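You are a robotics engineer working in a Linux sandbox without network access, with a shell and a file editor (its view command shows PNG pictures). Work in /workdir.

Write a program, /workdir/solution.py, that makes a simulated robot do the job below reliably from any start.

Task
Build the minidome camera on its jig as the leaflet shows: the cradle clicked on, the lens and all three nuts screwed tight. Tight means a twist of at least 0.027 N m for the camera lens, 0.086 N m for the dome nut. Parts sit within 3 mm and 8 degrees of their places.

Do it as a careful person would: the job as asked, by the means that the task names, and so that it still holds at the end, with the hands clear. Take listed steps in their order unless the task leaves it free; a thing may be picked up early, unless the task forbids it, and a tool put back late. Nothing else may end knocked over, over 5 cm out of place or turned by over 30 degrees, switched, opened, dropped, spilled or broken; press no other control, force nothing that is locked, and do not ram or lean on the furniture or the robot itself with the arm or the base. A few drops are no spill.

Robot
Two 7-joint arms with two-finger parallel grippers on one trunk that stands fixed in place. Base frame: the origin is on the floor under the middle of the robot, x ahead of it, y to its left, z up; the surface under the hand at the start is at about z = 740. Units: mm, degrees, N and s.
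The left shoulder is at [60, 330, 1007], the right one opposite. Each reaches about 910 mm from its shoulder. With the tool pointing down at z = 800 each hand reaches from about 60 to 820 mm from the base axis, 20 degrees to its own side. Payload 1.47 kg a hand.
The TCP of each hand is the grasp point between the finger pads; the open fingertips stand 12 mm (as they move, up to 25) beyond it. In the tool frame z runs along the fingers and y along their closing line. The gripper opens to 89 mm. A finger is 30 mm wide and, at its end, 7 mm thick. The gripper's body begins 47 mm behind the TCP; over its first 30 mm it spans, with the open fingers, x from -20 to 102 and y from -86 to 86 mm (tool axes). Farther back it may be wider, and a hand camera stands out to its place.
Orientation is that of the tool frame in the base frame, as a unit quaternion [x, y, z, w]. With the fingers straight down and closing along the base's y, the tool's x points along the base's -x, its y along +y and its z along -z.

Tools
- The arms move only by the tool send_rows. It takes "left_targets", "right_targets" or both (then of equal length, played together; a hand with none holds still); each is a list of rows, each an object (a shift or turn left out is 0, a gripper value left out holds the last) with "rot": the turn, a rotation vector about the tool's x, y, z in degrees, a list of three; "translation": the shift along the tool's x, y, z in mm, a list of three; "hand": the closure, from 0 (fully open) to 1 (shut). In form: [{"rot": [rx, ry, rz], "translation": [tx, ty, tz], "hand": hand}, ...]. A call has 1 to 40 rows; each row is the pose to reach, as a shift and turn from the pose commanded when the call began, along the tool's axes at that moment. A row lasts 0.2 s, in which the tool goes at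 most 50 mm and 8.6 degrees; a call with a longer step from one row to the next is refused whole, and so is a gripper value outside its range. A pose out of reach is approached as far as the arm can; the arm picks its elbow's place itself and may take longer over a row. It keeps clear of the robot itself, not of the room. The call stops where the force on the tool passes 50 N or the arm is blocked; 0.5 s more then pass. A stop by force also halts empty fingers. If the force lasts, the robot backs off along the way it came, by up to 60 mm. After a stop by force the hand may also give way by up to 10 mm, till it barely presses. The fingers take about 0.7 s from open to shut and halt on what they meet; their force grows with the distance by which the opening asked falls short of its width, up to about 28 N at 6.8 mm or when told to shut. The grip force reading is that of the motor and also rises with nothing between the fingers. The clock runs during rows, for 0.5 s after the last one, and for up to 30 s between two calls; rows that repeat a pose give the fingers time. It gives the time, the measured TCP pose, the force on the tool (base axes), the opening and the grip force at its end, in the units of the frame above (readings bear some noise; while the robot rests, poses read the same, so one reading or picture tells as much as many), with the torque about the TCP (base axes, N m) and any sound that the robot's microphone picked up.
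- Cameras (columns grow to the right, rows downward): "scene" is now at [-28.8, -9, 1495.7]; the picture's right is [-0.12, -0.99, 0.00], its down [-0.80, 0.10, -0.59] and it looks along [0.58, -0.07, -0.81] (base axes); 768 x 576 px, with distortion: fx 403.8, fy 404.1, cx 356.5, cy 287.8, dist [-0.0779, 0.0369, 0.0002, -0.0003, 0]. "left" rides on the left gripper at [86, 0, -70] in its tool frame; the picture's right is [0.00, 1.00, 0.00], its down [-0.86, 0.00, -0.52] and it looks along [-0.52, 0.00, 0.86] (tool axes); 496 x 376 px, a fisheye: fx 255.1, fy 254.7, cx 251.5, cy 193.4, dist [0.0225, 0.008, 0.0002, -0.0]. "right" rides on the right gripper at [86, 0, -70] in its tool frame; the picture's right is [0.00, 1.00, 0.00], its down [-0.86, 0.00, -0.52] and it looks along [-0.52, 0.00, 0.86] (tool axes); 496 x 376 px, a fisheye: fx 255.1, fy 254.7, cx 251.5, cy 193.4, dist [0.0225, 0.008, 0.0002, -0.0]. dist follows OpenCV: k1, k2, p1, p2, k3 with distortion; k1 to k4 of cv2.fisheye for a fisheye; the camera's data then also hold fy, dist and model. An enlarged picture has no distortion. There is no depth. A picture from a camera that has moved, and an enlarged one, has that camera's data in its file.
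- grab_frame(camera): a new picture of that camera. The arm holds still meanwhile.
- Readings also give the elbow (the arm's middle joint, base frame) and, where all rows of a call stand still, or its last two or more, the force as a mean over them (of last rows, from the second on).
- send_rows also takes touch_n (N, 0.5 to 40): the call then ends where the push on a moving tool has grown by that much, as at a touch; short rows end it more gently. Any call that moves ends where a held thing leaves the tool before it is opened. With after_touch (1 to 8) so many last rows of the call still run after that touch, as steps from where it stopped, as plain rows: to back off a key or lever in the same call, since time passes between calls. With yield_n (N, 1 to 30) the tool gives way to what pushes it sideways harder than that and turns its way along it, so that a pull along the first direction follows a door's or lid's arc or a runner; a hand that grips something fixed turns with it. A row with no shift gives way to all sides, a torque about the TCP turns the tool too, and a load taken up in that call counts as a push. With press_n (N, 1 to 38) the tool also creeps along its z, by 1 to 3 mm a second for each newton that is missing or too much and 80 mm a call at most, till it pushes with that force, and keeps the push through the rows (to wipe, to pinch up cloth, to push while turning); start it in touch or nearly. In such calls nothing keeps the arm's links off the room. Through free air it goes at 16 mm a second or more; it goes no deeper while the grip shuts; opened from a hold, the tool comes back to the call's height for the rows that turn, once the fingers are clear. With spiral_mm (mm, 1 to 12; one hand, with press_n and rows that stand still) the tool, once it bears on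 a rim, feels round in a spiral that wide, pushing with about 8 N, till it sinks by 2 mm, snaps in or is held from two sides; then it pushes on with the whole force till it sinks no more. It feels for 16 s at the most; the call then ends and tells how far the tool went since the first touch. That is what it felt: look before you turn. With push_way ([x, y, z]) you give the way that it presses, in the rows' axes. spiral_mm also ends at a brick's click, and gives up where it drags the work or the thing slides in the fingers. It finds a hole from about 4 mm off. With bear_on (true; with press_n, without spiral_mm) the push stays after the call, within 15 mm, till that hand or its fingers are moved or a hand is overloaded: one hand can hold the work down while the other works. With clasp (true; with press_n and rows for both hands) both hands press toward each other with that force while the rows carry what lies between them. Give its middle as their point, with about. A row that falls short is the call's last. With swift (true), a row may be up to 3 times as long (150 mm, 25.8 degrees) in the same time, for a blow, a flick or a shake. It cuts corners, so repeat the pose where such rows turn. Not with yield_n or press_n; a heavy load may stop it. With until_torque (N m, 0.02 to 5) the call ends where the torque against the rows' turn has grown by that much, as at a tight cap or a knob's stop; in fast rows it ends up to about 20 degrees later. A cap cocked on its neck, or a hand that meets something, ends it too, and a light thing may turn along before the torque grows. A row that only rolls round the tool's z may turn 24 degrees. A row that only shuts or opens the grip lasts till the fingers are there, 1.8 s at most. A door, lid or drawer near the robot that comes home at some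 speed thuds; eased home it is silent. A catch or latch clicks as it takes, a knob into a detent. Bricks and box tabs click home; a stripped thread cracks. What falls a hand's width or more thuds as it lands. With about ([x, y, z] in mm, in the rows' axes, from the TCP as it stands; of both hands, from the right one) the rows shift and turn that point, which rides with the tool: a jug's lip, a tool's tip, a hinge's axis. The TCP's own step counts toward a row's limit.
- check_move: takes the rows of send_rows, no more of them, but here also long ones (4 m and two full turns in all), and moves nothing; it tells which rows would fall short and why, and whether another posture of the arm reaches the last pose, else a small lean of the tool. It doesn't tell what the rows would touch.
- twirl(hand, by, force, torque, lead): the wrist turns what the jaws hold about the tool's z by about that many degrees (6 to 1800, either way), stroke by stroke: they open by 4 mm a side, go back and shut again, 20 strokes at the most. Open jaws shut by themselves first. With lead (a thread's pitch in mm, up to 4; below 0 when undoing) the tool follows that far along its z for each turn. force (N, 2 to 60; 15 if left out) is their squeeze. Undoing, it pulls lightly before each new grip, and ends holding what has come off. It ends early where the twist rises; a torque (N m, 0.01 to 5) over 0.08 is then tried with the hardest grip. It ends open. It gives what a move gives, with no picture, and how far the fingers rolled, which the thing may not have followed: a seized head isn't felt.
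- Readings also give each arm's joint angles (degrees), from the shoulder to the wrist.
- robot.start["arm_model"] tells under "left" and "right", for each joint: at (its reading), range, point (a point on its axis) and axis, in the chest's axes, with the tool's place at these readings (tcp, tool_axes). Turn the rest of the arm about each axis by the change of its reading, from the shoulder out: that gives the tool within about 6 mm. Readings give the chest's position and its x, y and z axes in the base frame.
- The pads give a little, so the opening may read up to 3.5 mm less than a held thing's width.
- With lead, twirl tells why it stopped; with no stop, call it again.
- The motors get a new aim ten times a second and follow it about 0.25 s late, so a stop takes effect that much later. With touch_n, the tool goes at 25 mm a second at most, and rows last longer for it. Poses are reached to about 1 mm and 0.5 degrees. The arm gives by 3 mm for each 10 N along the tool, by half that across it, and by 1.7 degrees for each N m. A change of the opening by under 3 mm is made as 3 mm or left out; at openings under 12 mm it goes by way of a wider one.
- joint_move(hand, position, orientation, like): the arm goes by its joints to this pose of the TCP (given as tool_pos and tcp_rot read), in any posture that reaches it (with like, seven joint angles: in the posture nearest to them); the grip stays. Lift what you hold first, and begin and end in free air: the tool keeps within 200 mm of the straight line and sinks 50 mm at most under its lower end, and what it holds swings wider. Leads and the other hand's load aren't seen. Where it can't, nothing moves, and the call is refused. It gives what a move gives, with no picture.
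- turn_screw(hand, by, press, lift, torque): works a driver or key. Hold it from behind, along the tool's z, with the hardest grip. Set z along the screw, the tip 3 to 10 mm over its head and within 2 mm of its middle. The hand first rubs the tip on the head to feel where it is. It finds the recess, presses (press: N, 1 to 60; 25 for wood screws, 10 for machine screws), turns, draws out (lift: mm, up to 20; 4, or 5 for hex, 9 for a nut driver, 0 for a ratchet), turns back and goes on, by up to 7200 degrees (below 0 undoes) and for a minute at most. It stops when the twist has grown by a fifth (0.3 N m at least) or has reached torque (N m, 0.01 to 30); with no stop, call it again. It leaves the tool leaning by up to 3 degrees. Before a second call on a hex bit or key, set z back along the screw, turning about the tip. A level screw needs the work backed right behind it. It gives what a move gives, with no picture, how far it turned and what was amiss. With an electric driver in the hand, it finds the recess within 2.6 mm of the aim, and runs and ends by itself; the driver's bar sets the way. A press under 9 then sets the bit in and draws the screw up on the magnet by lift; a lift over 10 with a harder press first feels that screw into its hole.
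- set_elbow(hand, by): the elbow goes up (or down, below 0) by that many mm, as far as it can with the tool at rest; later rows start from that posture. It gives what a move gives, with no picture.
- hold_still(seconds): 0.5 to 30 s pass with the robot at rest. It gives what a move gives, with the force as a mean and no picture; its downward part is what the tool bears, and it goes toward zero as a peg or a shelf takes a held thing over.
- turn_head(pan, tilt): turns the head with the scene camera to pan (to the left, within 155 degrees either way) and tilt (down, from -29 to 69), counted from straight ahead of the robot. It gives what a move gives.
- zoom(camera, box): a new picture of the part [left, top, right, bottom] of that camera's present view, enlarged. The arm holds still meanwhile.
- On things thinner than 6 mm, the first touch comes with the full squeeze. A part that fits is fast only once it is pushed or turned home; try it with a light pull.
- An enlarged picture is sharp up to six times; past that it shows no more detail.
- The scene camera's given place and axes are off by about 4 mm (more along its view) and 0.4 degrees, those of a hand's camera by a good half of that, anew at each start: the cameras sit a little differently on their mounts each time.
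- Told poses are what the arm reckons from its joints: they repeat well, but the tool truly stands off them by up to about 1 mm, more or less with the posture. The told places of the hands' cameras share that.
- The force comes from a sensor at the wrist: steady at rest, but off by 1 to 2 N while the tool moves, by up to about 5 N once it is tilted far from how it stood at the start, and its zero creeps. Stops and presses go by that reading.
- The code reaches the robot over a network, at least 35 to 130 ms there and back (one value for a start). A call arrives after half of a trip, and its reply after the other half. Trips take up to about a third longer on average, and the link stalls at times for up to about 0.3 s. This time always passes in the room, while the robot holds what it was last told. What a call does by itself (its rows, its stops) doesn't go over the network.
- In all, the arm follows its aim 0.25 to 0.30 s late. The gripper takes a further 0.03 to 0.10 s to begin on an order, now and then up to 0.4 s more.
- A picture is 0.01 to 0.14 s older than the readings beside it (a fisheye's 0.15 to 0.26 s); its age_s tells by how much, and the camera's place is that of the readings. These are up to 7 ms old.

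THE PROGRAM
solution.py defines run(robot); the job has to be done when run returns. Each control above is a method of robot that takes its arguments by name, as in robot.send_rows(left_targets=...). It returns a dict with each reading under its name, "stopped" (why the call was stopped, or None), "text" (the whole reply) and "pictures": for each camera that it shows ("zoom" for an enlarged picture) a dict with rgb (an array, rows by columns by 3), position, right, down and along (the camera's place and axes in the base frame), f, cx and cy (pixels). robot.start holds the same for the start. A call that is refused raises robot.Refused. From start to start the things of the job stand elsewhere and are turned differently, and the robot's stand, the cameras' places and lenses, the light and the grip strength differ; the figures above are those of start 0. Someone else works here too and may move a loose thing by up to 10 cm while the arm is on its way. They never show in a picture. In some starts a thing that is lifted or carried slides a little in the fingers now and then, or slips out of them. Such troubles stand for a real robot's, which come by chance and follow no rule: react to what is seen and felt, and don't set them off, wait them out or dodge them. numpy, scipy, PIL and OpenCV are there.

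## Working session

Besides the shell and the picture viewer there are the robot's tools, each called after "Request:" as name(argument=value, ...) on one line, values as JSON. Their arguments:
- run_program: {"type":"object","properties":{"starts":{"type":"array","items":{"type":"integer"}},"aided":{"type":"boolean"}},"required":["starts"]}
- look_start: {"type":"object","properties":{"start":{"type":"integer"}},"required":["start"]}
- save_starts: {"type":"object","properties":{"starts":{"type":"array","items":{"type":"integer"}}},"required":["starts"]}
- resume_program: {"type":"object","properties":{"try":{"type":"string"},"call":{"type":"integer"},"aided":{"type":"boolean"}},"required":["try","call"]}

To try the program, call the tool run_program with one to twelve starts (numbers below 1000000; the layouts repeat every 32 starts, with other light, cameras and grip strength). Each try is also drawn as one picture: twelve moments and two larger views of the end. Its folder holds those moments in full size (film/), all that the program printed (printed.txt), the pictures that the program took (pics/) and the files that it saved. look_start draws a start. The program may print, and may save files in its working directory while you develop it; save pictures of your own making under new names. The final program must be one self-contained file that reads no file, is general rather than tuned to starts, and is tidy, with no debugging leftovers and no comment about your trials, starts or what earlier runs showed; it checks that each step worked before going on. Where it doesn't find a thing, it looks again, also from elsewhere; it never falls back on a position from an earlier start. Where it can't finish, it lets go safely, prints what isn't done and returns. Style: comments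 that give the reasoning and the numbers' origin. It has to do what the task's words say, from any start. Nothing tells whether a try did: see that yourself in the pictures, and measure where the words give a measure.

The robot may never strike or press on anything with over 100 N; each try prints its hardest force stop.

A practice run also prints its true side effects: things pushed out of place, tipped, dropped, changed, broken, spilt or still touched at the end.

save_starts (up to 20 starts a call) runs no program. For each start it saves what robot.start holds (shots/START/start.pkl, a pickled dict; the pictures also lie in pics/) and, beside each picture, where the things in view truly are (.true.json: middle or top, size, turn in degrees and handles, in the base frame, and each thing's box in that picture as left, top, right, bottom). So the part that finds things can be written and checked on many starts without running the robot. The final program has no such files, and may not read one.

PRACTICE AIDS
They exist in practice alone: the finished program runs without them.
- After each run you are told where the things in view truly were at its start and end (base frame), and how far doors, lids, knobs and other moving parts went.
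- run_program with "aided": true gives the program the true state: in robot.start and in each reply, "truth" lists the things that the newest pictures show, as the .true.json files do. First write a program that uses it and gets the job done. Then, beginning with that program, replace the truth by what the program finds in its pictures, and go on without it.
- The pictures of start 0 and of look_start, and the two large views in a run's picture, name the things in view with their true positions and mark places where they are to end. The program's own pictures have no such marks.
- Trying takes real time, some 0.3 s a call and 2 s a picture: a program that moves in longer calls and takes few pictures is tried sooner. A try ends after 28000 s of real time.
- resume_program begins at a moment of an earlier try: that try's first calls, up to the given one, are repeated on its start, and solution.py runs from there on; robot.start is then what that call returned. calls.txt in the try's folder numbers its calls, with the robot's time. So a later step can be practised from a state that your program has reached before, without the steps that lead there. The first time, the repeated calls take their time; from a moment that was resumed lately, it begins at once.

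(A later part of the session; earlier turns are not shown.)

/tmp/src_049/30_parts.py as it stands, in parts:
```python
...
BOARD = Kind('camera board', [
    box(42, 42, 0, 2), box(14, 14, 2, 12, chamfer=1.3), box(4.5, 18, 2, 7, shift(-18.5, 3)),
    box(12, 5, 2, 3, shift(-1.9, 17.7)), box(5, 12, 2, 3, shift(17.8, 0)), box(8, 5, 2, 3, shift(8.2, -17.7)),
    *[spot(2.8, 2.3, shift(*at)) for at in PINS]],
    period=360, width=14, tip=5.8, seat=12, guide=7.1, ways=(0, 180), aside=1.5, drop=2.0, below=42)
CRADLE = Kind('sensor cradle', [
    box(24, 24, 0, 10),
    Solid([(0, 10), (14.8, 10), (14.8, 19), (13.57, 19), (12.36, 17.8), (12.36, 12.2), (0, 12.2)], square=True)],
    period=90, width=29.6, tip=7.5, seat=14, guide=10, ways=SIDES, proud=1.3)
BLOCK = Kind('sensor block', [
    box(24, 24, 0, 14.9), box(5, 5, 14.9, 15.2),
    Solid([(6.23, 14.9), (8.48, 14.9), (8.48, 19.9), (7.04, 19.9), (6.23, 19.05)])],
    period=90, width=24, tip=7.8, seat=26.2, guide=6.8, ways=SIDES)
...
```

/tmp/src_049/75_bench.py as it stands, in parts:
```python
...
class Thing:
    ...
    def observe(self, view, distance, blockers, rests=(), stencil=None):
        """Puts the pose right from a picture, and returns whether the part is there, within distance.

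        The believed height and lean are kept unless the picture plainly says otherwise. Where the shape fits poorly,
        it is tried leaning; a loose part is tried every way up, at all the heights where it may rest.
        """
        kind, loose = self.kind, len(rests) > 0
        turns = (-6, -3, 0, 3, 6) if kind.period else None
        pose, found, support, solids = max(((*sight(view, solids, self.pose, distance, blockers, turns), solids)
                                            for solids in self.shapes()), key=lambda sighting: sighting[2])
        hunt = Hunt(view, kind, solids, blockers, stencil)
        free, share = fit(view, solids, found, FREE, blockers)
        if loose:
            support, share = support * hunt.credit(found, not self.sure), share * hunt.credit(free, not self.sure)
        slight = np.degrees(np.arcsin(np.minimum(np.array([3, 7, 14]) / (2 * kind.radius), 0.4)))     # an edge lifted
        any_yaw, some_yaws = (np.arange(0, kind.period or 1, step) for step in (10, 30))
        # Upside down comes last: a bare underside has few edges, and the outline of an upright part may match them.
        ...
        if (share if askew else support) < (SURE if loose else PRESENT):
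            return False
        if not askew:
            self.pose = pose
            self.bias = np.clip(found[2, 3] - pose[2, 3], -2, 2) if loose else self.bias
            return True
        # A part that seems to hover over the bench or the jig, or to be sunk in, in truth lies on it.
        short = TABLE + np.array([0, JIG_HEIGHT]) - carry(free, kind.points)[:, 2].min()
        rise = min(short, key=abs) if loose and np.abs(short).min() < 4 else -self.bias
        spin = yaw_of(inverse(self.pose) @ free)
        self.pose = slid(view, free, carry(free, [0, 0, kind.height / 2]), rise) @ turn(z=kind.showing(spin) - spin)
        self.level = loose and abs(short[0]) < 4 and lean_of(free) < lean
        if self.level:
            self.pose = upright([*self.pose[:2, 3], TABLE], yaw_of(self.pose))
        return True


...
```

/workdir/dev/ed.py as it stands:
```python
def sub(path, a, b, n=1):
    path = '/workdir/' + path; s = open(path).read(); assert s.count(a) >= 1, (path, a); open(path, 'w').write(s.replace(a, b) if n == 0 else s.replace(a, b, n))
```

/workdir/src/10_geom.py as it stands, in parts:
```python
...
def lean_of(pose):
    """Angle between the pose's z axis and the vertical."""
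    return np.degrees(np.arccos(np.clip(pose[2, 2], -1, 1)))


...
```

Request:
run_program(starts=[65,66,69,72,73,75,79,64])

```text
start 65: the program ran to its end; ended at 533 s after 350 calls; force stops 0; side effects: none; picture: runs/050_start65/film.png
truly, at the start (base frame, mm): dome base middle [396.0, 86.0, 756.0], turned -75.0 degrees; blue sealing ring middle [748.0, 151.0, 754.0], turned -90.0 degrees; camera board middle [621.0, 213.0, 746.0], turned 15.0 degrees; sensor block middle [529.0, 334.0, 750.0], turned -146.0 degrees; infrared ring middle [788.0, -149.0, 744.0], turned -62.0 degrees; lens hood middle [493.0, -310.0, 745.0], turned 61.0 degrees; dome cover middle [673.0, -210.0, 768.0], turned -100.0 degrees; sensor cradle middle [562.0, 255.0, 749.0], turned 90.0 degrees; camera lens middle [668.0, 105.0, 749.0], turned 149.0 degrees; dome nut middle [776.0, -362.0, 747.0], turned 165.0 degrees; dome nut middle [506.0, -361.0, 747.0], turned 90.0 degrees; dome nut middle [579.0, -405.0, 747.0], turned -21.0 degrees; yellow network plug middle [662.0, 426.0, 746.0], turned -90.0 degrees; green power plug middle [660.0, 491.0, 746.0], turned -90.0 degrees; green power lead middle [579.0, 569.0, 743.0]
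truly, at the end (base frame, mm): dome base middle [651.0, -39.0, 768.0], turned -90.0 degrees; blue sealing ring middle [649.0, -40.0, 766.0], turned -90.0 degrees; camera board middle [649.0, -39.0, 770.0], turned -92.0 degrees; sensor block middle [649.0, -39.0, 788.0], turned 176.0 degrees; infrared ring middle [649.0, -39.0, 797.0], turned -90.0 degrees; lens hood middle [649.0, -39.0, 807.0], turned 92.0 degrees; dome cover middle [660.0, -39.0, 796.0], turned -90.0 degrees; sensor cradle middle [649.0, -39.0, 776.0], turned 88.0 degrees; camera lens middle [649.0, -39.0, 803.0], turned 131.0 degrees; dome nut middle [622.0, 8.0, 786.0], turned -99.0 degrees; dome nut middle [622.0, -86.0, 786.0], turned 124.0 degrees; dome nut middle [703.0, -39.0, 786.0], turned -101.0 degrees
The camera is built. N m: camera lens 0.100, dome nut 0.000, dome nut 0.000, dome nut 0.000
END t 533 real 910

start 66: the program ran to its end; ended at 490 s after 345 calls; force stops 0; side effects: none; picture: runs/050_start66/film.png
truly, at the start (base frame, mm): dome base middle [613.0, 140.0, 756.0], turned -105.0 degrees; blue sealing ring middle [748.0, 151.0, 754.0], turned -90.0 degrees; camera board middle [649.0, 291.0, 746.0], turned -125.0 degrees; sensor block middle [410.0, -2.0, 750.0], turned 89.0 degrees; infrared ring middle [484.0, -208.0, 744.0], turned -78.0 degrees; lens hood middle [459.0, -21.0, 745.0], turned -96.0 degrees; dome cover middle [735.0, -265.0, 768.0], turned 50.0 degrees; sensor cradle middle [777.0, 10.0, 749.0], turned 45.0 degrees; camera lens middle [510.0, 138.0, 749.0], turned -172.0 degrees; dome nut middle [501.0, -130.0, 747.0], turned -13.0 degrees; dome nut middle [764.0, -47.0, 747.0], turned -26.0 degrees; dome nut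 middle [537.0, -248.0, 747.0], turned 145.0 degrees; drying sachet carton middle [878.0, -414.0, 757.0], turned -152.0 degrees
truly, at the end (base frame, mm): dome base middle [651.0, -39.0, 768.0], turned -90.0 degrees; blue sealing ring middle [648.0, -40.0, 766.0], turned -90.0 degrees; camera board middle [649.0, -39.0, 770.0], turned -92.0 degrees; sensor block middle [649.0, -39.0, 788.0], turned 86.0 degrees; infrared ring middle [649.0, -39.0, 797.0], turned -60.0 degrees; lens hood middle [649.0, -39.0, 807.0], turned -109.0 degrees; dome cover middle [644.0, -31.0, 796.0], turned 30.0 degrees; sensor cradle middle [649.0, -39.0, 776.0], turned -2.0 degrees; camera lens middle [649.0, -39.0, 803.0], turned 169.0 degrees; dome nut middle [621.0, -86.0, 786.0], turned -3.0 degrees; dome nut middle [622.0, 7.0, 786.0], turned -121.0 degrees; dome nut middle [703.0, -40.0, 786.0], turned 105.0 degrees
The camera is built. N m: camera lens 0.110, dome nut 0.000, dome nut 0.000, dome nut 0.000
END t 490 real 856

start 69: the program ran to its end; ended at 591 s after 381 calls; force stops 0; side effects: none; picture: runs/050_start69/film.png
truly, at the start (base frame, mm): dome base middle [503.0, 317.0, 756.0], turned -5.0 degrees; blue sealing ring middle [748.0, 101.0, 754.0], turned -90.0 degrees; camera board middle [665.0, -66.0, 758.0], turned -120.0 degrees; sensor block middle [379.0, 78.0, 750.0], turned -92.0 degrees; infrared ring middle [677.0, -370.0, 744.0], turned 120.0 degrees; lens hood middle [456.0, -346.0, 745.0], turned 19.0 degrees; dome cover middle [689.0, -269.0, 768.0], turned -88.0 degrees; sensor cradle middle [622.0, 160.0, 749.0], turned 160.0 degrees; camera lens middle [427.0, -297.0, 749.0], turned -110.0 degrees;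 dome nut middle [593.0, -443.0, 747.0], turned 131.0 degrees; dome nut middle [769.0, -81.0, 747.0], turned -152.0 degrees; dome nut middle [804.0, -173.0, 747.0], turned -64.0 degrees; yellow network plug middle [661.0, 376.0, 746.0], turned -90.0 degrees
truly, at the end (base frame, mm): dome base middle [651.0, -88.0, 768.0], turned -90.0 degrees; blue sealing ring middle [648.0, -89.0, 766.0], turned -88.0 degrees; camera board middle [649.0, -88.0, 770.0], turned -92.0 degrees; sensor block middle [649.0, -88.0, 788.0], turned 177.0 degrees; infrared ring middle [649.0, -88.0, 797.0], turned 152.0 degrees; lens hood middle [649.0, -88.0, 807.0], turned 49.0 degrees; dome cover middle [660.0, -88.0, 796.0], turned -90.0 degrees; sensor cradle middle [649.0, -88.0, 776.0], turned 89.0 degrees; camera lens middle [649.0, -88.0, 803.0], turned -99.0 degrees; dome nut middle [703.0, -88.0, 786.0], turned 61.0 degrees; dome nut middle [622.0, -135.0, 786.0], turned -133.0 degrees; dome nut middle [622.0, -42.0, 786.0], turned 1.0 degrees
Trouble: stopped in row 4 (right hand): the held thing left the tool
The camera is built. N m: camera lens 0.210, dome nut 0.000, dome nut 0.000, dome nut 0.000
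END t 591 real 1029

start 72: the program ran to its end; ended at 532 s after 363 calls; force stops 0; side effects: none; picture: runs/050_start72/film.png
truly, at the start (base frame, mm): dome base middle [450.0, 68.0, 756.0], turned -60.0 degrees; blue sealing ring middle [748.0, 51.0, 754.0], turned -90.0 degrees; camera board middle [786.0, -145.0, 746.0], turned -24.0 degrees; sensor block middle [773.0, 174.0, 750.0], turned -13.0 degrees; infrared ring middle [612.0, -432.0, 744.0], turned 110.0 degrees; lens hood middle [671.0, -509.0, 745.0], turned 128.0 degrees; dome cover middle [481.0, -96.0, 768.0], turned -105.0 degrees; sensor cradle middle [595.0, 121.0, 749.0], turned 71.0 degrees; camera lens middle [667.0, 42.0, 749.0], turned -22.0 degrees; dome nut middle [769.0, -257.0, 747.0], turned 96.0 degrees; dome nut middle [747.0, -296.0, 747.0], turned -86.0 degrees; dome nut middle [691.0, -351.0, 747.0], turned 100.0 degrees; yellow network plug middle [661.0, 326.0, 746.0], turned -90.0 degrees; green power plug middle [660.0, 391.0, 746.0], turned -90.0 degrees; green power lead middle [579.0, 469.0, 743.0]
truly, at the end (base frame, mm): dome base middle [650.0, -139.0, 768.0], turned -90.0 degrees; blue sealing ring middle [648.0, -139.0, 766.0], turned -119.0 degrees; camera board middle [649.0, -139.0, 770.0], turned -92.0 degrees; sensor block middle [649.0, -139.0, 788.0], turned -94.0 degrees; infrared ring middle [649.0, -139.0, 797.0], turned 149.0 degrees; lens hood middle [649.0, -139.0, 807.0], turned 128.0 degrees; dome cover middle [659.0, -139.0, 796.0], turned -91.0 degrees; sensor cradle middle [649.0, -139.0, 776.0], turned -2.0 degrees; camera lens middle [649.0, -139.0, 803.0], turned -40.0 degrees; dome nut middle [622.0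, -92.0, 786.0], turned 11.0 degrees; dome nut middle [702.0, -139.0, 786.0], turned -156.0 degrees; dome nut middle [621.0, -186.0, 786.0], turned 137.0 degrees
The camera is built. N m: camera lens 0.160, dome nut 0.000, dome nut 0.000, dome nut 0.000
END t 532 real 882

start 73: the program ran to its end; ended at 611 s after 403 calls; force stops 0; side effects: none; picture: runs/050_start73/film.png
truly, at the start (base frame, mm): dome base middle [433.0, 50.0, 756.0], turned 47.0 degrees; blue sealing ring middle [748.0, 151.0, 754.0], turned -90.0 degrees; camera board middle [638.0, 239.0, 746.0], turned 103.0 degrees; sensor block middle [572.0, 186.0, 750.0], turned -63.0 degrees; infrared ring middle [608.0, -360.0, 744.0], turned -81.0 degrees; lens hood middle [801.0, -297.0, 745.0], turned -92.0 degrees; dome cover middle [719.0, -185.0, 768.0], turned 17.0 degrees; sensor cradle middle [567.0, 289.0, 749.0], turned 131.0 degrees; camera lens middle [681.0, -287.0, 749.0], turned -120.0 degrees; dome nut middle [615.0, -276.0, 747.0], turned -51.0 degrees; dome nut middle [773.0, -74.0, 747.0], turned 107.0 degrees; dome nut middle [585.0, -196.0, 747.0], turned 45.0 degrees; yellow network plug middle [661.0, 426.0, 746.0], turned -90.0 degrees; green power plug middle [660.0, 491.0, 746.0], turned -90.0 degrees; green power lead middle [579.0, 569.0, 743.0]
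truly, at the end (base frame, mm): dome base middle [650.0, -38.0, 768.0], turned -90.0 degrees; blue sealing ring middle [648.0, -39.0, 766.0], turned -89.0 degrees; camera board middle [648.0, -38.0, 770.0], turned -92.0 degrees; sensor block middle [648.0, -38.0, 788.0], turned -93.0 degrees; infrared ring middle [649.0, -38.0, 797.0], turned -60.0 degrees; lens hood middle [648.0, -38.0, 807.0], turned -62.0 degrees; dome cover middle [643.0, -28.0, 796.0], turned 30.0 degrees; sensor cradle middle [648.0, -38.0, 776.0], turned 88.0 degrees; camera lens middle [648.0, -38.0, 803.0], turned -93.0 degrees; dome nut middle [702.0, -38.0, 786.0], turned -76.0 degrees; dome nut middle [621.0, -85.0, 786.0], turned 127.0 degrees; dome nut middle [621.0, 9.0, 786.0], turned 127.0 degrees
Trouble: the sensor block does not go in
The camera is built. N m: camera lens 0.109, dome nut 0.000, dome nut 0.000, dome nut 0.000
END t 611 real 1022

start 75: the program ran to its end; ended at 634 s after 436 calls; force stops 0; side effects: none; picture: runs/050_start75/film.png
truly, at the start (base frame, mm): dome base middle [459.0, 137.0, 756.0], turned -157.0 degrees; blue sealing ring middle [748.0, 151.0, 754.0], turned -90.0 degrees; camera board middle [364.0, 342.0, 746.0], turned 88.0 degrees; sensor block middle [645.0, 305.0, 750.0], turned 51.0 degrees; infrared ring middle [502.0, 10.0, 744.0], turned 55.0 degrees; lens hood middle [568.0, -304.0, 745.0], turned -143.0 degrees; dome cover middle [739.0, -225.0, 768.0], turned 98.0 degrees; sensor cradle middle [661.0, 95.0, 749.0], turned -92.0 degrees; camera lens middle [796.0, -25.0, 749.0], turned -89.0 degrees; dome nut middle [444.0, -6.0, 747.0], turned 9.0 degrees; dome nut middle [590.0, -167.0, 747.0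], turned -111.0 degrees; dome nut middle [521.0, -216.0, 747.0], turned -82.0 degrees; yellow network plug middle [661.0, 426.0, 746.0], turned -90.0 degrees
truly, at the end (base frame, mm): dome base middle [651.0, -39.0, 768.0], turned -90.0 degrees; blue sealing ring middle [649.0, -39.0, 766.0], turned -105.0 degrees; camera board middle [649.0, -39.0, 770.0], turned -92.0 degrees; sensor block middle [649.0, -39.0, 788.0], turned -3.0 degrees; infrared ring middle [649.0, -39.0, 797.0], turned 30.0 degrees; lens hood middle [649.0, -39.0, 807.0], turned -111.0 degrees; dome cover middle [644.0, -48.0, 796.0], turned 150.0 degrees; sensor cradle middle [649.0, -39.0, 776.0], turned -92.0 degrees; camera lens middle [649.0, -39.0, 803.0], turned -77.0 degrees; dome nut middle [622.0, -86.0, 786.0], turned -2.0 degrees; dome nut middle [703.0, -39.0, 786.0], turned -151.0 degrees; dome nut middle [622.0, 8.0, 786.0], turned -46.0 degrees
Trouble: stopped in row 5 (left hand): the held thing left the tool
Trouble: stopped in row 23 (left hand): the held thing left the tool
The camera is built. N m: camera lens 0.100, dome nut 0.000, dome nut 0.000, dome nut 0.000
END t 634 real 1028

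start 79: the program ran to its end; ended at 619 s after 437 calls; force stops 0; side effects: none; picture: runs/050_start79/film.png
truly, at the start (base frame, mm): dome base middle [409.0, -13.0, 756.0], turned -54.0 degrees; blue sealing ring middle [748.0, 151.0, 754.0], turned -90.0 degrees; camera board middle [625.0, 176.0, 746.0], turned -74.0 degrees; sensor block middle [391.0, 184.0, 750.0], turned -137.0 degrees; infrared ring middle [383.0, -158.0, 744.0], turned -162.0 degrees; lens hood middle [713.0, -337.0, 745.0], turned -11.0 degrees; dome cover middle [707.0, -202.0, 768.0], turned -42.0 degrees; sensor cradle middle [498.0, 140.0, 749.0], turned 20.0 degrees; camera lens middle [610.0, -304.0, 749.0], turned -178.0 degrees; dome nut middle [473.0, -206.0, 747.0], turned 77.0 degrees; dome nut middle [549.0, -257.0, 747.0], turned 126.0 degrees; dome nut middle [797.0, 34.0, 747.0], turned -136.0 degrees
truly, at the end (base frame, mm): dome base middle [650.0, -39.0, 768.0], turned -90.0 degrees; blue sealing ring middle [649.0, -39.0, 766.0], turned -90.0 degrees; camera board middle [648.0, -39.0, 770.0], turned -92.0 degrees; sensor block middle [648.0, -39.0, 788.0], turned 177.0 degrees; infrared ring middle [649.0, -39.0, 797.0], turned -180.0 degrees; lens hood middle [648.0, -39.0, 807.0], turned 19.0 degrees; dome cover middle [644.0, -29.0, 796.0], turned 30.0 degrees; sensor cradle middle [648.0, -39.0, 776.0], turned -2.0 degrees; camera lens middle [648.0, -39.0, 803.0], turned -150.0 degrees; dome nut middle [702.0, -39.0, 786.0], turned 37.0 degrees; dome nut middle [621.0, 8.0, 786.0], turned -158.0 degrees; dome nut middle [622.0, -86.0, 786.0], turned -146.0 degrees
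Trouble: the camera board does not get to its place
Trouble: the sensor cradle is not where it was
The camera is built. N m: camera lens 0.151, dome nut 0.000, dome nut 0.000, dome nut 0.000
END t 619 real 1070

start 64: the program ran to its end; ended at 547 s after 380 calls; force stops 0; side effects: none; picture: runs/050_start64/film.png
truly, at the start (base frame, mm): dome base middle [450.0, -53.0, 756.0], turned 93.0 degrees; blue sealing ring middle [748.0, 151.0, 754.0], turned -90.0 degrees; camera board middle [607.0, 177.0, 746.0], turned -30.0 degrees; sensor block middle [340.0, 188.0, 750.0], turned 99.0 degrees; infrared ring middle [361.0, -315.0, 744.0], turned -104.0 degrees; lens hood middle [840.0, -314.0, 745.0], turned -23.0 degrees; dome cover middle [746.0, -187.0, 768.0], turned -73.0 degrees; sensor cradle middle [541.0, 70.0, 749.0], turned 94.0 degrees; camera lens middle [558.0, -299.0, 749.0], turned 53.0 degrees; dome nut middle [711.0, -382.0, 747.0], turned -92.0 degrees; dome nut middle [666.0, -344.0, 747.0], turned -66.0 degrees; dome nut middle [577.0, -159.0, 747.0], turned 57.0 degrees
truly, at the end (base frame, mm): dome base middle [650.0, -40.0, 768.0], turned -90.0 degrees; blue sealing ring middle [647.0, -39.0, 766.0], turned -90.0 degrees; camera board middle [648.0, -39.0, 770.0], turned -92.0 degrees; sensor block middle [648.0, -39.0, 788.0], turned -3.0 degrees; infrared ring middle [648.0, -39.0, 797.0], turned -89.0 degrees; lens hood middle [648.0, -40.0, 807.0], turned 16.0 degrees; dome cover middle [659.0, -39.0, 796.0], turned -89.0 degrees; sensor cradle middle [648.0, -39.0, 776.0], turned 88.0 degrees; camera lens middle [648.0, -39.0, 803.0], turned 80.0 degrees; dome nut middle [621.0, -86.0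, 786.0], turned -57.0 degrees; dome nut middle [621.0, 7.0, 786.0], turned 29.0 degrees; dome nut middle [702.0, -40.0, 786.0], turned 16.0 degrees
Trouble: the lens hood is not where it was
The camera is built. N m: camera lens 0.120, dome nut 0.000, dome nut 0.000, dome nut 0.000
END t 547 real 977
```

```bash
cd /workdir; grep -v -E "^ +[0-9]+ +[0-9]+s " runs/050_start79/log.txt | cut -c1-230 | sed -n '/== mount board/,/== click/p' | head -70
```

```text
== mount board after call 68 t 105 real 190
   plan left tilt 0 0.1s yaw -164 -> -180 goal [647.57 -38.57 764.  ] [15. 28.  0. 95. -0. 57. 31.] 
      see 71 board loose ok ASKEW 1.2 [623.28 175.44 736.15] moved [-2.65 -0.26 -3.85 -0.12] | L 0.83 z-3.1 F 0.83 z-3.8 l1.2 | 0.4s
   plan left tilt 0 0.1s yaw -164 -> 136 goal [480.  40. 740.] [15. 29.  0. 94.  1. 58. 30.] 
      see 74 board loose ok ASKEW 1.1 [623.17 175.37 736.37] moved [-0.1  -0.07  0.22  0.1 ] | L 0.81 z+0.1 F 0.80 z+0.2 l0.1 | 0.5s
      see 76 board loose ok [625.2  176.13 740.  ] moved [2.02 0.76 3.63 0.23] | L 0.74 z+2.0 F 0.91 z+3.3 l1.5 | 0.4s
   plan left tilt 0 0.1s yaw -164 -> -180 goal [647.57 -38.57 764.  ] [15. 28.  0. 96. -0. 57. 31.] 
      see 80 board loose ok ASKEW 1.3 [623.06 175.48 736.1 ] moved [-2.14 -0.65 -3.9  -0.26] | L 0.83 z-2.9 F 0.85 z-3.9 l1.3 | 0.4s
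   plan left tilt 0 0.1s yaw -164 -> 136 goal [480.  40. 740.] [15. 29.  0. 94.  0. 58. 30.] 
      see 83 board loose ok ASKEW 1.1 [623.26 175.51 736.03] moved [ 0.21  0.03 -0.08 -0.  ] | L 0.83 z-0.2 F 0.83 z-0.1 l0.2 | 0.4s
      see 85 board loose ok [624.61 175.9  740.  ] moved [1.34 0.39 3.97 0.28] | L 0.78 z+2.4 F 0.92 z+3.8 l1.5 | 0.5s
   plan left tilt 0 0.1s yaw -164 -> -180 goal [647.57 -38.57 764.  ] [15. 28.  0. 96. -0. 57. 31.] 
      see 89 board loose ok ASKEW 1.2 [623.16 175.5  735.96] moved [-1.44 -0.41 -4.04 -0.28] | L 0.82 z-3.2 F 0.81 z-4.0 l1.2 | 0.5s
   plan left tilt 0 0.1s yaw -164 -> 136 goal [480.  40. 740.] [15. 29.  0. 94.  0. 58. 30.] 
      see 92 board loose ok ASKEW 1.1 [623.02 175.52 736.25] moved [-0.14  0.03  0.28  0.01] | L 0.84 z+0.2 F 0.84 z+0.3 l0.1 | 0.4s
      see 94 board loose ok [624.81 176.1  740.  ] moved [1.79 0.58 3.75 0.26] | L 0.76 z+2.1 F 0.91 z+3.5 l1.4 | 0.4s
   plan left tilt 0 0.1s yaw -164 -> -180 goal [647.57 -38.57 764.  ] [15. 28.  0. 96. -0. 57. 31.] 
      see 98 board loose ok ASKEW 1.2 [623.06 175.34 736.25] moved [-1.75 -0.76 -3.75 -0.27] | L 0.82 z-2.9 F 0.81 z-3.7 l1.2 | 0.4s
   plan left tilt 0 0.1s yaw -164 -> 136 goal [480.  40. 740.] [15. 29.  0. 94.  0. 58. 30.] 
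      see 101 board loose ok ASKEW 1.2 [623.38 175.41 736.17] moved [ 0.32  0.06 -0.08  0.02] | L 0.83 z-0.1 F 0.82 z-0.1 l0.1 | 0.4s
      see 103 board loose ok [624.99 176.11 740.  ] moved [1.61 0.71 3.83 0.33] | L 0.73 z+2.0 F 0.90 z+3.4 l1.6 | 0.4s
   plan left tilt 0 0.1s yaw -164 -> -180 goal [647.57 -38.57 764.  ] [15. 28.  0. 96. -0. 57. 31.] 
      see 107 board loose ok ASKEW 1.1 [623.24 175.61 736.39] moved [-1.75 -0.51 -3.61 -0.38] | L 0.81 z-2.9 F 0.82 z-3.6 l1.1 | 0.4s
   plan left tilt 0 0.1s yaw -164 -> 136 goal [480.  40. 740.] [15. 29.  0. 94.  1. 58. 30.] 
      see 110 board loose ok ASKEW 1.1 [623.04 175.58 736.24] moved [-0.2  -0.03 -0.15  0.01] | L 0.83 z-0.2 F 0.82 z-0.1 l0.1 | 0.4s
      see 112 board loose ok [625.02 176.09 740.  ] moved [1.98 0.51 3.76 0.25] | L 0.76 z+2.0 F 0.91 z+3.6 l1.7 | 0.4s
Trouble: the camera board does not get to its place
   stock cover(701,-210) board?(626,176) ir(384,-156) nut(474,-204) nut(550,-256) nut(798,33) cradle(499,141) block(392,185) hood(715,-338) lens(611,-303)  wall -483
      blots 128 [[629.0, 179.0, 746.0]]
      see 129 board loose ok [625.59 175.68 740.  ] moved [-3.52 -2.88  0.    0.07] | L 0.89 z-0.7 F 0.89 z-0.7 l0.1 | 0.4s
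   plan left tilt 0 0.1s yaw 16 -> 0 goal [647.57 -38.57 764.  ] [  15.   28.    0.   96.   -0.   57. -149.] 
      see 132 board loose ok [625.84 176.7  740.  ] moved [ 0.25  1.02  0.   -0.04] | L 0.91 z-1.2 F 0.89 z-0.4 l0.9 | 0.4s
      see 134 board loose ok [625.54 176.56 740.  ] moved [-0.3  -0.14  0.    0.14] | L 0.90 z-1.6 F 0.91 z-1.0 l0.6 | 0.5s
      see 139 board held ok [647.72 -38.53 785.21] moved [ 0.75 -0.    0.    0.08] | L 0.85 z-0.7 F 0.87 z-0.7 l0.5 | 0.4s
      sight 139 base [649.62 -38.74 752.  ] moved [ 2.06 -0.17 -0.36] rise 0.45 sup 0.80
      lowered to 2.0
      see 144 board set ok [649.38 -38.63 764.  ] moved [-0.25  0.11  0.   -0.5 ] | L 0.88 z-0.3 F 0.87 z-0.2 l0.6 | 0.6s
== mount cradle after call 145 t 186 real 324
   plan right tilt 0 0.1s yaw -160 -> 180 goal [647.32 -38.46 766.  ] [47. 39. -0. 77.  0. 64. 27.] 
      see 149 cradle loose ok [496.88 140.42 740.  ] moved [-1.77 -0.36  0.    0.73] | L 0.97 z+0.9 F 0.98 z+1.1 l0.3 | 0.3s
      see 151 cradle loose MISSING [496.88 140.42 740.  ] moved [0. 0. 0. 0.] | L 0.14 z-1.1 F 0.15 z-1.5 l0.4 S 0.12 z+3.3 l1.4 S 0.09 z+14.2 l3.3 S 0.16 z+17.2 l89.5 S 0.13 z+21.8 l44.6 S 0.11 z+21.3 l177.2 | 17.4s
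Trouble: the sensor cradle is not where it was
   stock cover(701,-210) ir(384,-156) nut(474,-204) nut(550,-256) nut(798,33) cradle(553,134) block(392,185) hood(715,-338) lens(611,-303)  wall -483
   plan right tilt 0 0.1s yaw 105 -> 90 goal [647.32 -38.46 766.  ] [ 43.  48.  -0.  62.   0.  70. 118.] 
      see 167 cradle loose ok [551.88 134.42 740.  ] moved [-1.54  0.84  0.    0.59] | L 0.93 z+0.5 F 0.93 z+0.6 l0.2 | 0.2s
      see 169 cradle loose ok [551.72 134.88 740.  ] moved [-0.16  0.46  0.    0.03] | L 0.86 z+0.7 F 0.86 z+0.8 l0.2 | 0.3s
      see 174 cradle held ok [647.31 -38.43 790.2 ] moved [-0.05  0.12  0.   -0.29] | L 0.69 z+0.8 F 0.69 z+0.8 l0.0 S 0.72 z+0.9 l0.3 | 2.3s
      sight 174 board [648.31 -37.4  764.  ] moved [ 1.    1.05 -0.25] rise 0.15 sup 0.83
      lowered to 1.4
      see 180 cradle set ok [648.91 -37.23 767.3 ] moved [ 0.59  0.17  0.   -0.11] | L 0.83 z+0.8 F 0.82 z+0.9 l0.2 | 0.5s
== click cradle after call 181 t 253 real 440
```

```bash
cd /workdir; grep -v -E "^ +[0-9]+ +[0-9]+s " runs/050_start73/log.txt | cut -c1-230 | sed -n '/== mount cradle/,/== mount lens/p' | head -70
```

```text
== mount cradle after call 84 t 147 real 247
   plan left tilt 0 0.1s yaw 131 -> 90 goal [647.45 -37.82 766.  ] [  4.  14.  -0. 116.  -0.  50. -45.] 
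      see 87 cradle loose ok [566.27 289.16 740.  ] moved [-2.55 -1.45  0.    0.3 ] | L 0.96 z+0.6 F 0.96 z+0.7 l0.2 | 0.3s
      see 89 cradle loose ok [565.97 289.77 740.  ] moved [-0.3   0.61  0.    0.01] | L 0.83 z+0.8 F 0.82 z+0.8 l0.2 | 0.3s
      see 94 cradle held ok [647.09 -37.85 790.2 ] moved [-0.04 -0.2   0.    0.47] | L 0.73 z+0.9 F 0.73 z+0.9 l0.1 | 0.3s
      sight 94 board [648.56 -37.94 764.  ] moved [ 1.11 -0.12  0.05] rise -0.10 sup 0.86
      lowered to 1.2
      see 100 cradle set ok [649.23 -38.27 767.3 ] moved [ 0.67 -0.33  0.   -0.13] | L 0.79 z+0.7 F 0.79 z+0.7 l0.1 | 0.5s
== click cradle after call 101 t 173 real 283
   stance right tilt 0 swing 0 yaw 179 [26. 42. -0. 71.  0. 67. 27.]
      see 105 cradle set ok [648.28 -38.62 767.3 ] moved [ 0.16 -0.47  0.   -0.21] | L 0.76 z+0.8 F 0.75 z+0.8 l0.0 | 0.4s
== mount block after call 112 t 194 real 310
   plan left tilt 0 0.1s yaw -153 -> 179 goal [648.28 -38.62 778.2 ] [ 15.  18.   0. 110.  -0.  52.  42.] 
      see 116 block loose ok [571.75 186.28 740.  ] moved [-2.3  -1.48  0.    0.01] | L 0.88 z+1.8 F 0.85 z+1.7 l0.3 | 0.3s
      see 118 block loose ok [571.47 185.93 740.  ] moved [-0.28 -0.34  0.    0.03] | L 0.94 z+1.2 F 0.94 z+1.2 l0.2 | 0.3s
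      see 123 block held ok [648.31 -39.29 798.8 ] moved [-0.15 -0.06  0.   -2.68] | L 0.72 z+0.8 F 0.74 z+0.2 l0.8 | 0.2s
      sight 123 cradle [646.71 -39.19 766.  ] moved [-1.57 -0.57  0.69] rise 0.86 sup 0.90
      lowered to 4.6
      see 128 block held ok [647.27 -39.18 798.9 ] moved [-0.    0.01  0.    0.08] | L 0.69 z+0.8 F 0.73 z+0.2 l0.9 | 0.2s
      sight 128 cradle [647.52 -39.13 766.  ] moved [-0.75 -0.51  1.89] rise 0.77 sup 0.82
      lowered to 5.2
      lowered to 5.5
      lowered to 5.0
      lowered to 4.9
      lowered to 5.2
      lowered to 7.0
      lowered to 6.1
      lowered to 4.9
      lowered to 5.4
      lowered to 6.9
      lowered to 6.8
Trouble: the sensor block does not go in
      lowered to 0.1
   stock cover(722,-195) ir(606,-359) nut(614,-275) nut(585,-195) nut(773,-74) block(575,188) hood(800,-297) lens(680,-287)  wall -483
   plan left tilt 0 0.1s yaw 30 -> -1 goal [648.28 -38.62 778.2 ] [  15.   18.    0.  110.   -0.   52. -135.] 
      see 192 block loose ok [573.65 186.93 740.  ] moved [-1.29 -0.88  0.    0.02] | L 0.92 z+1.3 F 0.90 z+1.2 l0.2 | 0.2s
      see 194 block loose ok [573.98 186.93 740.  ] moved [ 0.33  0.01  0.   -0.02] | L 0.93 z+0.8 F 0.93 z+0.8 l0.1 | 0.3s
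      see 199 block held ok [648.23 -38.97 799.3 ] moved [-0.04  0.05  0.    0.09] | L 0.72 z+1.0 F 0.74 z-0.6 l1.5 | 0.2s
      sight 199 cradle [649.06 -38.89 766.  ] moved [ 0.79 -0.27  1.08] rise 0.83 sup 0.90
      lowered to -0.1
      see 204 block set ok [649.57 -39.35 778.2 ] moved [ 0.51 -0.47  0.   -0.16] | L 0.90 z+1.2 F 0.91 z+1.2 l0.1 | 0.4s
== mount lens after call 205 t 320 real 528
```

```bash
cd /workdir; python3 dev/mos.py pics/a.png 2 s=700 runs/050_start73/o123.jpg runs/050_start73/o199.jpg; grep -n -A9 "^BLOCK\|^CRADLE" src/30_parts.py; sed -n '/== mount block/,/Trouble/p' runs/050_start73/log.txt | cut -c1-170 | head -24
```

```text
85:CRADLE = Kind('sensor cradle', [
86-    box(24, 24, 0, 10),
87-    Solid([(0, 10), (14.8, 10), (14.8, 19), (13.57, 19), (12.36, 17.8), (12.36, 12.2), (0, 12.2)], square=True)],
88-    period=90, width=29.6, tip=7.5, seat=14, guide=10, ways=SIDES, proud=1.3)
89:BLOCK = Kind('sensor block', [
90-    box(24, 24, 0, 14.9), box(5, 5, 14.9, 15.2),
91-    Solid([(6.23, 14.9), (8.48, 14.9), (8.48, 19.9), (7.04, 19.9), (6.23, 19.05)])],
92-    period=90, width=24, tip=7.8, seat=26.2, guide=6.8, ways=SIDES)
93-# The lens has three turns to go, onto a hard stop. Tight is 0.027 N m; the wrist's sensor alone scatters by that much.
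94-LENS = Kind('camera lens', [Solid([(0, 0), (5.2, 0), (5.9, 0.7), (5.9, 3.8), (8, 3.8), (8, 16.4), (7.3, 17.7),
95-                                   (5.8, 17.7), (0, 17.7)])],
96-            period=0, width=16, tip=5.5, seat=42.3, guide=3.8, proud=1.8, thread=Thread(950, 0.09, 0.02, (60, 37, 25)))
97-INFRARED = Kind('infrared ring', [
98-    tube(9.1, 19.95, 0, 7.95), *[spot(2.1, 8.5, radial(16.27, angle)) for angle in range(0, 360, 30)]],
== mount block after call 112 t 194 real 310
   plan left tilt 0 0.1s yaw -153 -> 179 goal [648.28 -38.62 778.2 ] [ 15.  18.   0. 110.  -0.  52.  42.] 
  113   197s r joint_move  dq 1 -> [349.2, -305.1, 1180.5] F[0.2, -0.3, 0.2] Tz-0.010 w20.8/0 
  114   199s l joint_move  dq 0 -> [573.9, 187.3, 872.6] F[0.0, 0.3, -0.5] Tz0.000 w43.5/0 
  115   200s l 1 rows hand 0.57  -> [574.1, 187.3, 873.0] F[0.0, 0.1, -0.2] Tz0.010 w37.8/0 
      see 116 block loose ok [571.75 186.28 740.  ] moved [-2.3  -1.48  0.    0.01] | L 0.88 z+1.8 F 0.85 z+1.7 l0.3 | 0.3s
  117   202s l 4 rows  -> [572.1, 186.2, 792.9] F[0.3, 0.4, -0.6] Tz-0.010 w37.8/0 
      see 118 block loose ok [571.47 185.93 740.  ] moved [-0.28 -0.34  0.    0.03] | L 0.94 z+1.2 F 0.94 z+1.2 l0.2 | 0.3s
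  119   204s l 1 rows  -> [572.3, 186.1, 787.8] F[0.2, 0.3, -0.4] Tz0.000 w37.8/0 
  120   205s l 5 rows {'touch_n': 6} -> [571.4, 185.9, 772.3] F[-0.1, 0.5, -0.3] Tz0.000 w37.8/0 
  121   207s l 3 rows hand 1.00  -> [571.5, 185.9, 772.4] F[0.0, 0.6, -0.5] Tz0.000 w24.0/27 
  122   210s l 12 rows  -> [648.3, -39.3, 831.2] F[0.1, 0.4, -0.5] Tz0.000 w24.0/26 
      see 123 block held ok [648.31 -39.29 798.8 ] moved [-0.15 -0.06  0.   -2.68] | L 0.72 z+0.8 F 0.74 z+0.2 l0.8 | 0.2s
      sight 123 cradle [646.71 -39.19 766.  ] moved [-1.57 -0.57  0.69] rise 0.86 sup 0.90
  124   212s l 3 rows  -> [647.0, -38.8, 819.5] F[0.1, 0.3, -0.3] Tz0.000 w24.0/27 
  125   214s l 9 rows {'touch_n': 4.0} -> [647.5, -39.1, 815.6] F[0.0, 0.5, -0.2] Tz-0.010 w24.0/27 stopped in row 6 (left hand): TOUCH
  126   215s l 6 rows {'touch_n': 4.0} -> [647.3, -39.4, 815.2] F[0.4, 0.2, 0.0] Tz-0.010 w24.0/27 stopped in row 5 (left hand): TOUCH
      lowered to 4.6
  127   217s l 6 rows  -> [647.3, -39.2, 831.3] F[0.4, 0.3, -0.8] Tz-0.010 w24.0/27 
      see 128 block held ok [647.27 -39.18 798.9 ] moved [-0.    0.01  0.    0.08] | L 0.69 z+0.8 F 0.73 z+0.2 l0.9 | 0.2s
      sight 128 cradle [647.52 -39.13 766.  ] moved [-0.75 -0.51  1.89] rise 0.77 sup 0.82
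  129   219s l 3 rows  -> [648.2, -39.4, 820.4] F[0.5, 0.1, -0.7] Tz0.000 w24.0/27 
  130   221s l 9 rows {'touch_n': 4.0} -> [648.1, -39.5, 816.0] F[-0.1, 0.6, 0.0] Tz0.000 w24.0/26 stopped in row 7 (left hand): TOUCH
  131   222s l 6 rows {'touch_n': 4.0} -> [648.3, -39.7, 815.8] F[-0.2, 0.6, -0.1] Tz0.000 w24.0/26 stopped in row 4 (left hand): TOUCH
```

View /workdir/pics/a.png

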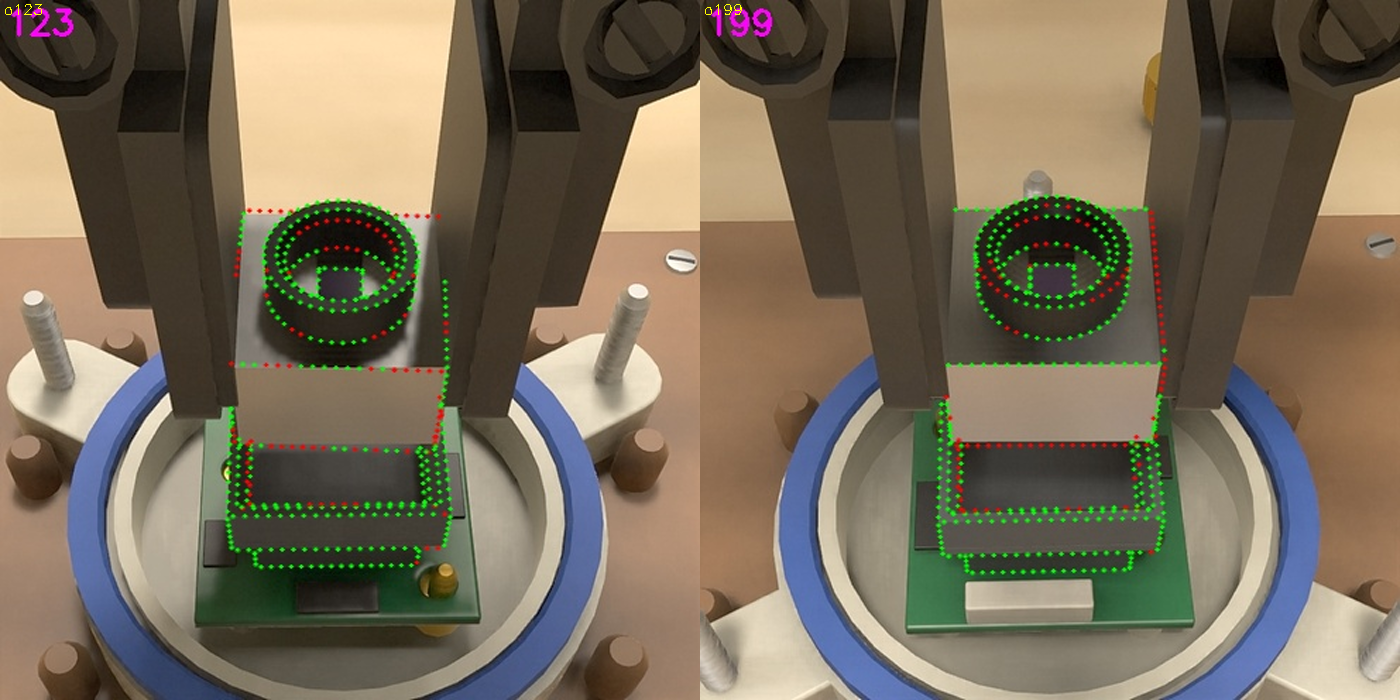

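```bash
cd /workdir; python3 - <<'E'
exec(open('dev/ed.py').read())
sub('src/75_bench.py', '''        turns = (-6, -3, 0, 3, 6) if kind.period else None
''', '''        squared = self.held is not None and kind in (BOARD, CRADLE, BLOCK)      # flat sides cannot turn between pads
        turns = ((0,) if squared else (-6, -3, 0, 3, 6)) if kind.period else None
''')
sub('src/75_bench.py', '''        rise = min(short, key=abs) if loose and np.abs(short).min() < 4 else -self.bias
''', '''        on_bench, on_jig = loose and short[0] > -4, loose and abs(short[1]) < 4
        rise = short[0] if on_bench else short[1] if on_jig else -self.bias
''')
sub('src/75_bench.py', '''        self.level = loose and abs(short[0]) < 4 and lean_of(free) < lean
''', '''        self.level = on_bench and lean_of(free) < lean
''')
E
cat src/78_strokes.py src/60_drive.py
```

```text
# ---------------------------------------------------------------- screwing

class Strokes:
    """Screws a part down stroke by stroke. The hand turns about the part's own axis, so it may well be tilted.

    Angles count clockwise from the stance. The fingers stay at the height for the part at home, and sink by half
    a millimetre in each stroke: that follows the pitch and presses lightly enough to start the thread.
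    """

    LEAST_STEP = 4.0       # degrees; the pads and the wrist wind up by about that much

    def __init__(self, stance, thing, home):
        self.arm, self.hold, self.swing = stance.arm, stance.hold, stance.swing
        self.kind, self.home = thing.kind, home
        self.ajar = thing.kind.width + AJAR
        self.angle = 0.0

    def tool(self, angle):
        return raised(self.home, -0.25 * (1 + angle / self.swing)) @ turn(z=-angle) @ self.hold

    def arc(self, end, opening, step=8.2):
        """Steps on to an angle, and one more for the arm to catch up."""
        angles = np.linspace(self.angle, end, int(abs(end - self.angle) / step) + 2)[1:]
        self.angle = end
        return [(self.tool(angle), opening) for angle in [*angles, end]]

    def run_down(self, angle):
        """Turns blindly by up to an angle, in swift rows."""
        steps = []
        for _ in range(int(angle / (2 * self.swing))):
            for end, during, after in ((-self.swing, self.ajar, 0), (self.swing, 0, self.ajar)):
                steps += [*self.arc(end, during, step=25.1), (self.tool(end), after)]
        self.arm.play(steps, swift=True)

    def twist(self):
        """The torque about the part's axis that works against the hand, in N m."""
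        arm = self.arm
        return arm.torque[2] + np.cross(arm.tool[:3, 3] - self.home[:3, 3], arm.force)[2] / 1000

    def tighten(self):
        """Turns on until the part is tight. Returns the twist that it has borne, in N m.

        The twist is read at rest, between steps too short to overshoot. The highest reading counts, as it comes and
        goes once the fingers slip on the knurling. The sensor's zero shifts with the hand's pose, so that is read
        with the fingers open, both before and after each stroke.
        """
        arm, thread = self.arm, self.kind.thread
        turned, firmest = 0.0, 0.0
        while turned < thread.free + 720:
            arm.play(self.arc(-self.swing, self.ajar, step=25.1), swift=True)
            zero, peak, step = self.twist(), 0.0, self.LEAST_STEP
            arm.grip(0)
            while peak < thread.torque and self.angle < self.swing:
                arm.play(self.arc(min(self.angle + step, self.swing), 0))
                peak = max(peak, self.twist() - zero)
                step = max((thread.torque - max(peak, firmest)) / thread.stiffness, self.LEAST_STEP)
            turned += self.angle + self.swing
            arm.grip(self.ajar)
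            firmest = max(firmest, peak - max(self.twist() - zero, 0))
            # A weak grip slips a little short of the aim, which leaves that much to spare.
            if firmest > thread.torque * (0.9 if turned < 720 else 0.75):
                return firmest
        raise Trouble(f'the {self.kind.name} does not get tight')


# ---------------------------------------------------------------- driving an arm

FULLY_OPEN = 88.8
# The hand camera as it is meant to sit: at (86, 0, -70), pitched by 31.2 degrees toward the fingers.
CAMERA_MOUNT = shift(86, 0, -70) @ turn(y=-31.17) @ turn(z=90)
DOWN = turn(y=180)
TOUCHED = 'as was asked'       # words of the stop that tells of a touch; any other stop is trouble


class Trouble(Exception):
    """Something went wrong that a new look and a new try may mend."""


def closure(opening):
    return {'hand': float(np.clip(1 - opening / FULLY_OPEN, 0, 1))}


def between(start, end, mm=45.0, degrees=8.0):
    """Poses along the straight way; by default a little under the 50 mm and 8.6 degrees that a row may take."""
    step = gap(start, end)
    count = int(max(norm(step[:3]) / mm, norm(step[3:]) / degrees)) + 1
    return [nudged(start, step * k / count) for k in range(1, count + 1)]


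class Arm:
    """One arm with its gripper and camera, and its latest readings."""

    def __init__(self, robot, side):
        self.robot, self.side = robot, side
        chest = shift(*robot.start['chest position'])
        chest[:3, :3] = np.array(robot.start['chest axes']).T
        self.chain = Chain(robot.start['arm_model'][side], chest)
        self.lens = View(robot.start['pictures'][side])
        self.mount = CAMERA_MOUNT
        self.tint = None       # of bare wood, as its camera sees it
        self.level = 0.0       # how much higher the tool truly is than the arm reckons
        self.parked = False
        self.load = None       # the thing in its fingers
        self.note(robot.start)
        self.aim = self.tool.copy()

    def note(self, reply):
        self.tool = raised(shift(*reply[self.side + '_tool_pos']), self.level)
        self.tool[:3, :3] = Rotation.from_quat(reply[self.side + '_tcp_rot']).as_matrix()
        self.joints = np.array(reply[self.side + '_joint angles'])
        self.force = np.array(reply[self.side + '_force'])
        self.torque = np.array(reply[self.side + '_ft_torque'])
        self.opening = reply[self.side + '_width']
        self.heard = reply.get('heard') or ''
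        return reply['stopped']

    def follow(self, poses, opening=None, rest=0, **options):
        """Plays poses as rows, then rests for some rows more. Returns whether it ended at a touch."""
        return self.play([(pose, opening) for pose in [*poses, *[poses[-1]] * rest]], **options)

    def play(self, steps, **options):
        """Plays pairs of pose and opening (None: as it is) as rows.

        Rows count from the pose last commanded, which is kept as aim. The arm lands within some tenths of a
        millimetre of it, differently each time, so correcting by the readings would only add to the scatter.
        The robot takes rows to a tenth of a millimetre and degree; unrounded, aim would drift away from it.
        """
        while steps:
            rows = []
            for pose, opening in steps[:40]:
                step = inverse(self.aim) @ pose
                if norm(rotvec(step)) > 170:      # near a half turn a rotation vector flips over
                    break
                rows.append({'translation': step[:3, 3].round(1).tolist(), 'rot': rotvec(step).round(1).tolist(),
                             **({} if opening is None else closure(opening))})
            stopped = self.note(self.robot.send_rows(**{self.side + '_targets': rows}, **options))
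            last, steps = self.aim @ shift(*rows[-1]['translation']) @ turn(*rows[-1]['rot']), steps[len(rows):]
            touched = TOUCHED in (stopped or '')
            if touched:     # then the aim stays on its line, as far along as the tool got
                last = min(between(self.aim, last, mm=0.2), key=lambda pose: norm(gap(pose, self.tool)[:3]))
            elif stopped or 'press_n' in options:
                last = self.tool
            self.settle(last)
            if touched:
                return True
            if stopped:
                raise Trouble(stopped)
        return False

    def settle(self, aim):
        """Takes note of the new aim, unless the arm has stayed short of it by more than its load explains."""
        self.aim = aim if norm(gap(aim, self.tool)) < 4 + 1.5 * norm(self.force) else self.tool.copy()

    def go(self, pose, opening=None, rest=1, mm=45.0, **options):
        return self.follow(between(self.aim, pose, mm), opening, rest, **options)

    def grip(self, *openings):
        self.play([(self.aim, opening) for opening in openings])

    def holds(self):
        """Whether the load is still between the fingers, whose pads give by up to 3.5 mm."""
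        return self.load is not None and -3.5 < self.opening - self.load.kind.span(inverse(self.load.held)) < 1.5

    def feel(self, pose, force=4.0, mm=1.5):
        """Goes on slowly to the pose or until the way is barred; a mere graze or a quirk of the sensor isn't that."""
        for _ in range(5):
            before = self.tool
            if not self.go(pose, mm=mm, touch_n=force) or norm(gap(before, self.tool)[:3]) < 0.7:
                break

    def posture(self, pose):
        """The plainest posture at a pose."""
        for joints in self.chain.postures(pose):
            return joints
        raise Trouble(f'the {self.side} arm does not reach {pose[:3, 3].round()}')

    def jump(self, joints):
        pose = self.chain.pose(joints)
        stopped = self.note(self.robot.joint_move(
            hand=self.side, position=pose[:3, 3].tolist(), like=joints.tolist(),
            orientation=Rotation.from_matrix(pose[:3, :3]).as_quat().tolist()))
        self.settle(raised(pose, self.level))
        if stopped:
            raise Trouble(stopped)

    def look(self, point, radius):
        """An enlarged picture of a ball. The camera's told place is rounded, so it is reckoned from the tool."""
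        window = self.lens.window(point, radius, self.tool @ self.mount)
        view = View(self.robot.zoom(camera=self.side, box=window)['pictures']['zoom'])
        self.tool[:3, :3] = view.pose[:3, :3] @ self.mount[:3, :3].T
        view.pose = self.tool @ self.mount
        return view

    def calibrate(self):
        """Finds where the camera truly sits (some mm off its place) from how it sees the open fingers."""
        self.grip(FULLY_OPEN)
        view = self.look(carry(self.tool, [0, 0, -3]), 62)
        self.tint = np.median(log_colour(view.smooth), axis=(0, 1))[1:]
        view.pose, view.silhouettes, view.grain = np.eye(4), True, 3 * view.grain
        tool = inverse(CAMERA_MOUNT)
        tool, support = locate(view, fingers(FULLY_OPEN), [shift(z=z) @ tool for z in np.arange(-12, 13, 1.5)], 11,
                               [2, 2, 2, 0, 0, 1], moved(knuckles(FULLY_OPEN), tool), keep=6)
        if support > 0.6:
            self.mount = inverse(tool)
        return support > 0.6

    def hand_solids(self):
        return moved(fingers(self.opening) + knuckles(self.opening), self.tool)
```

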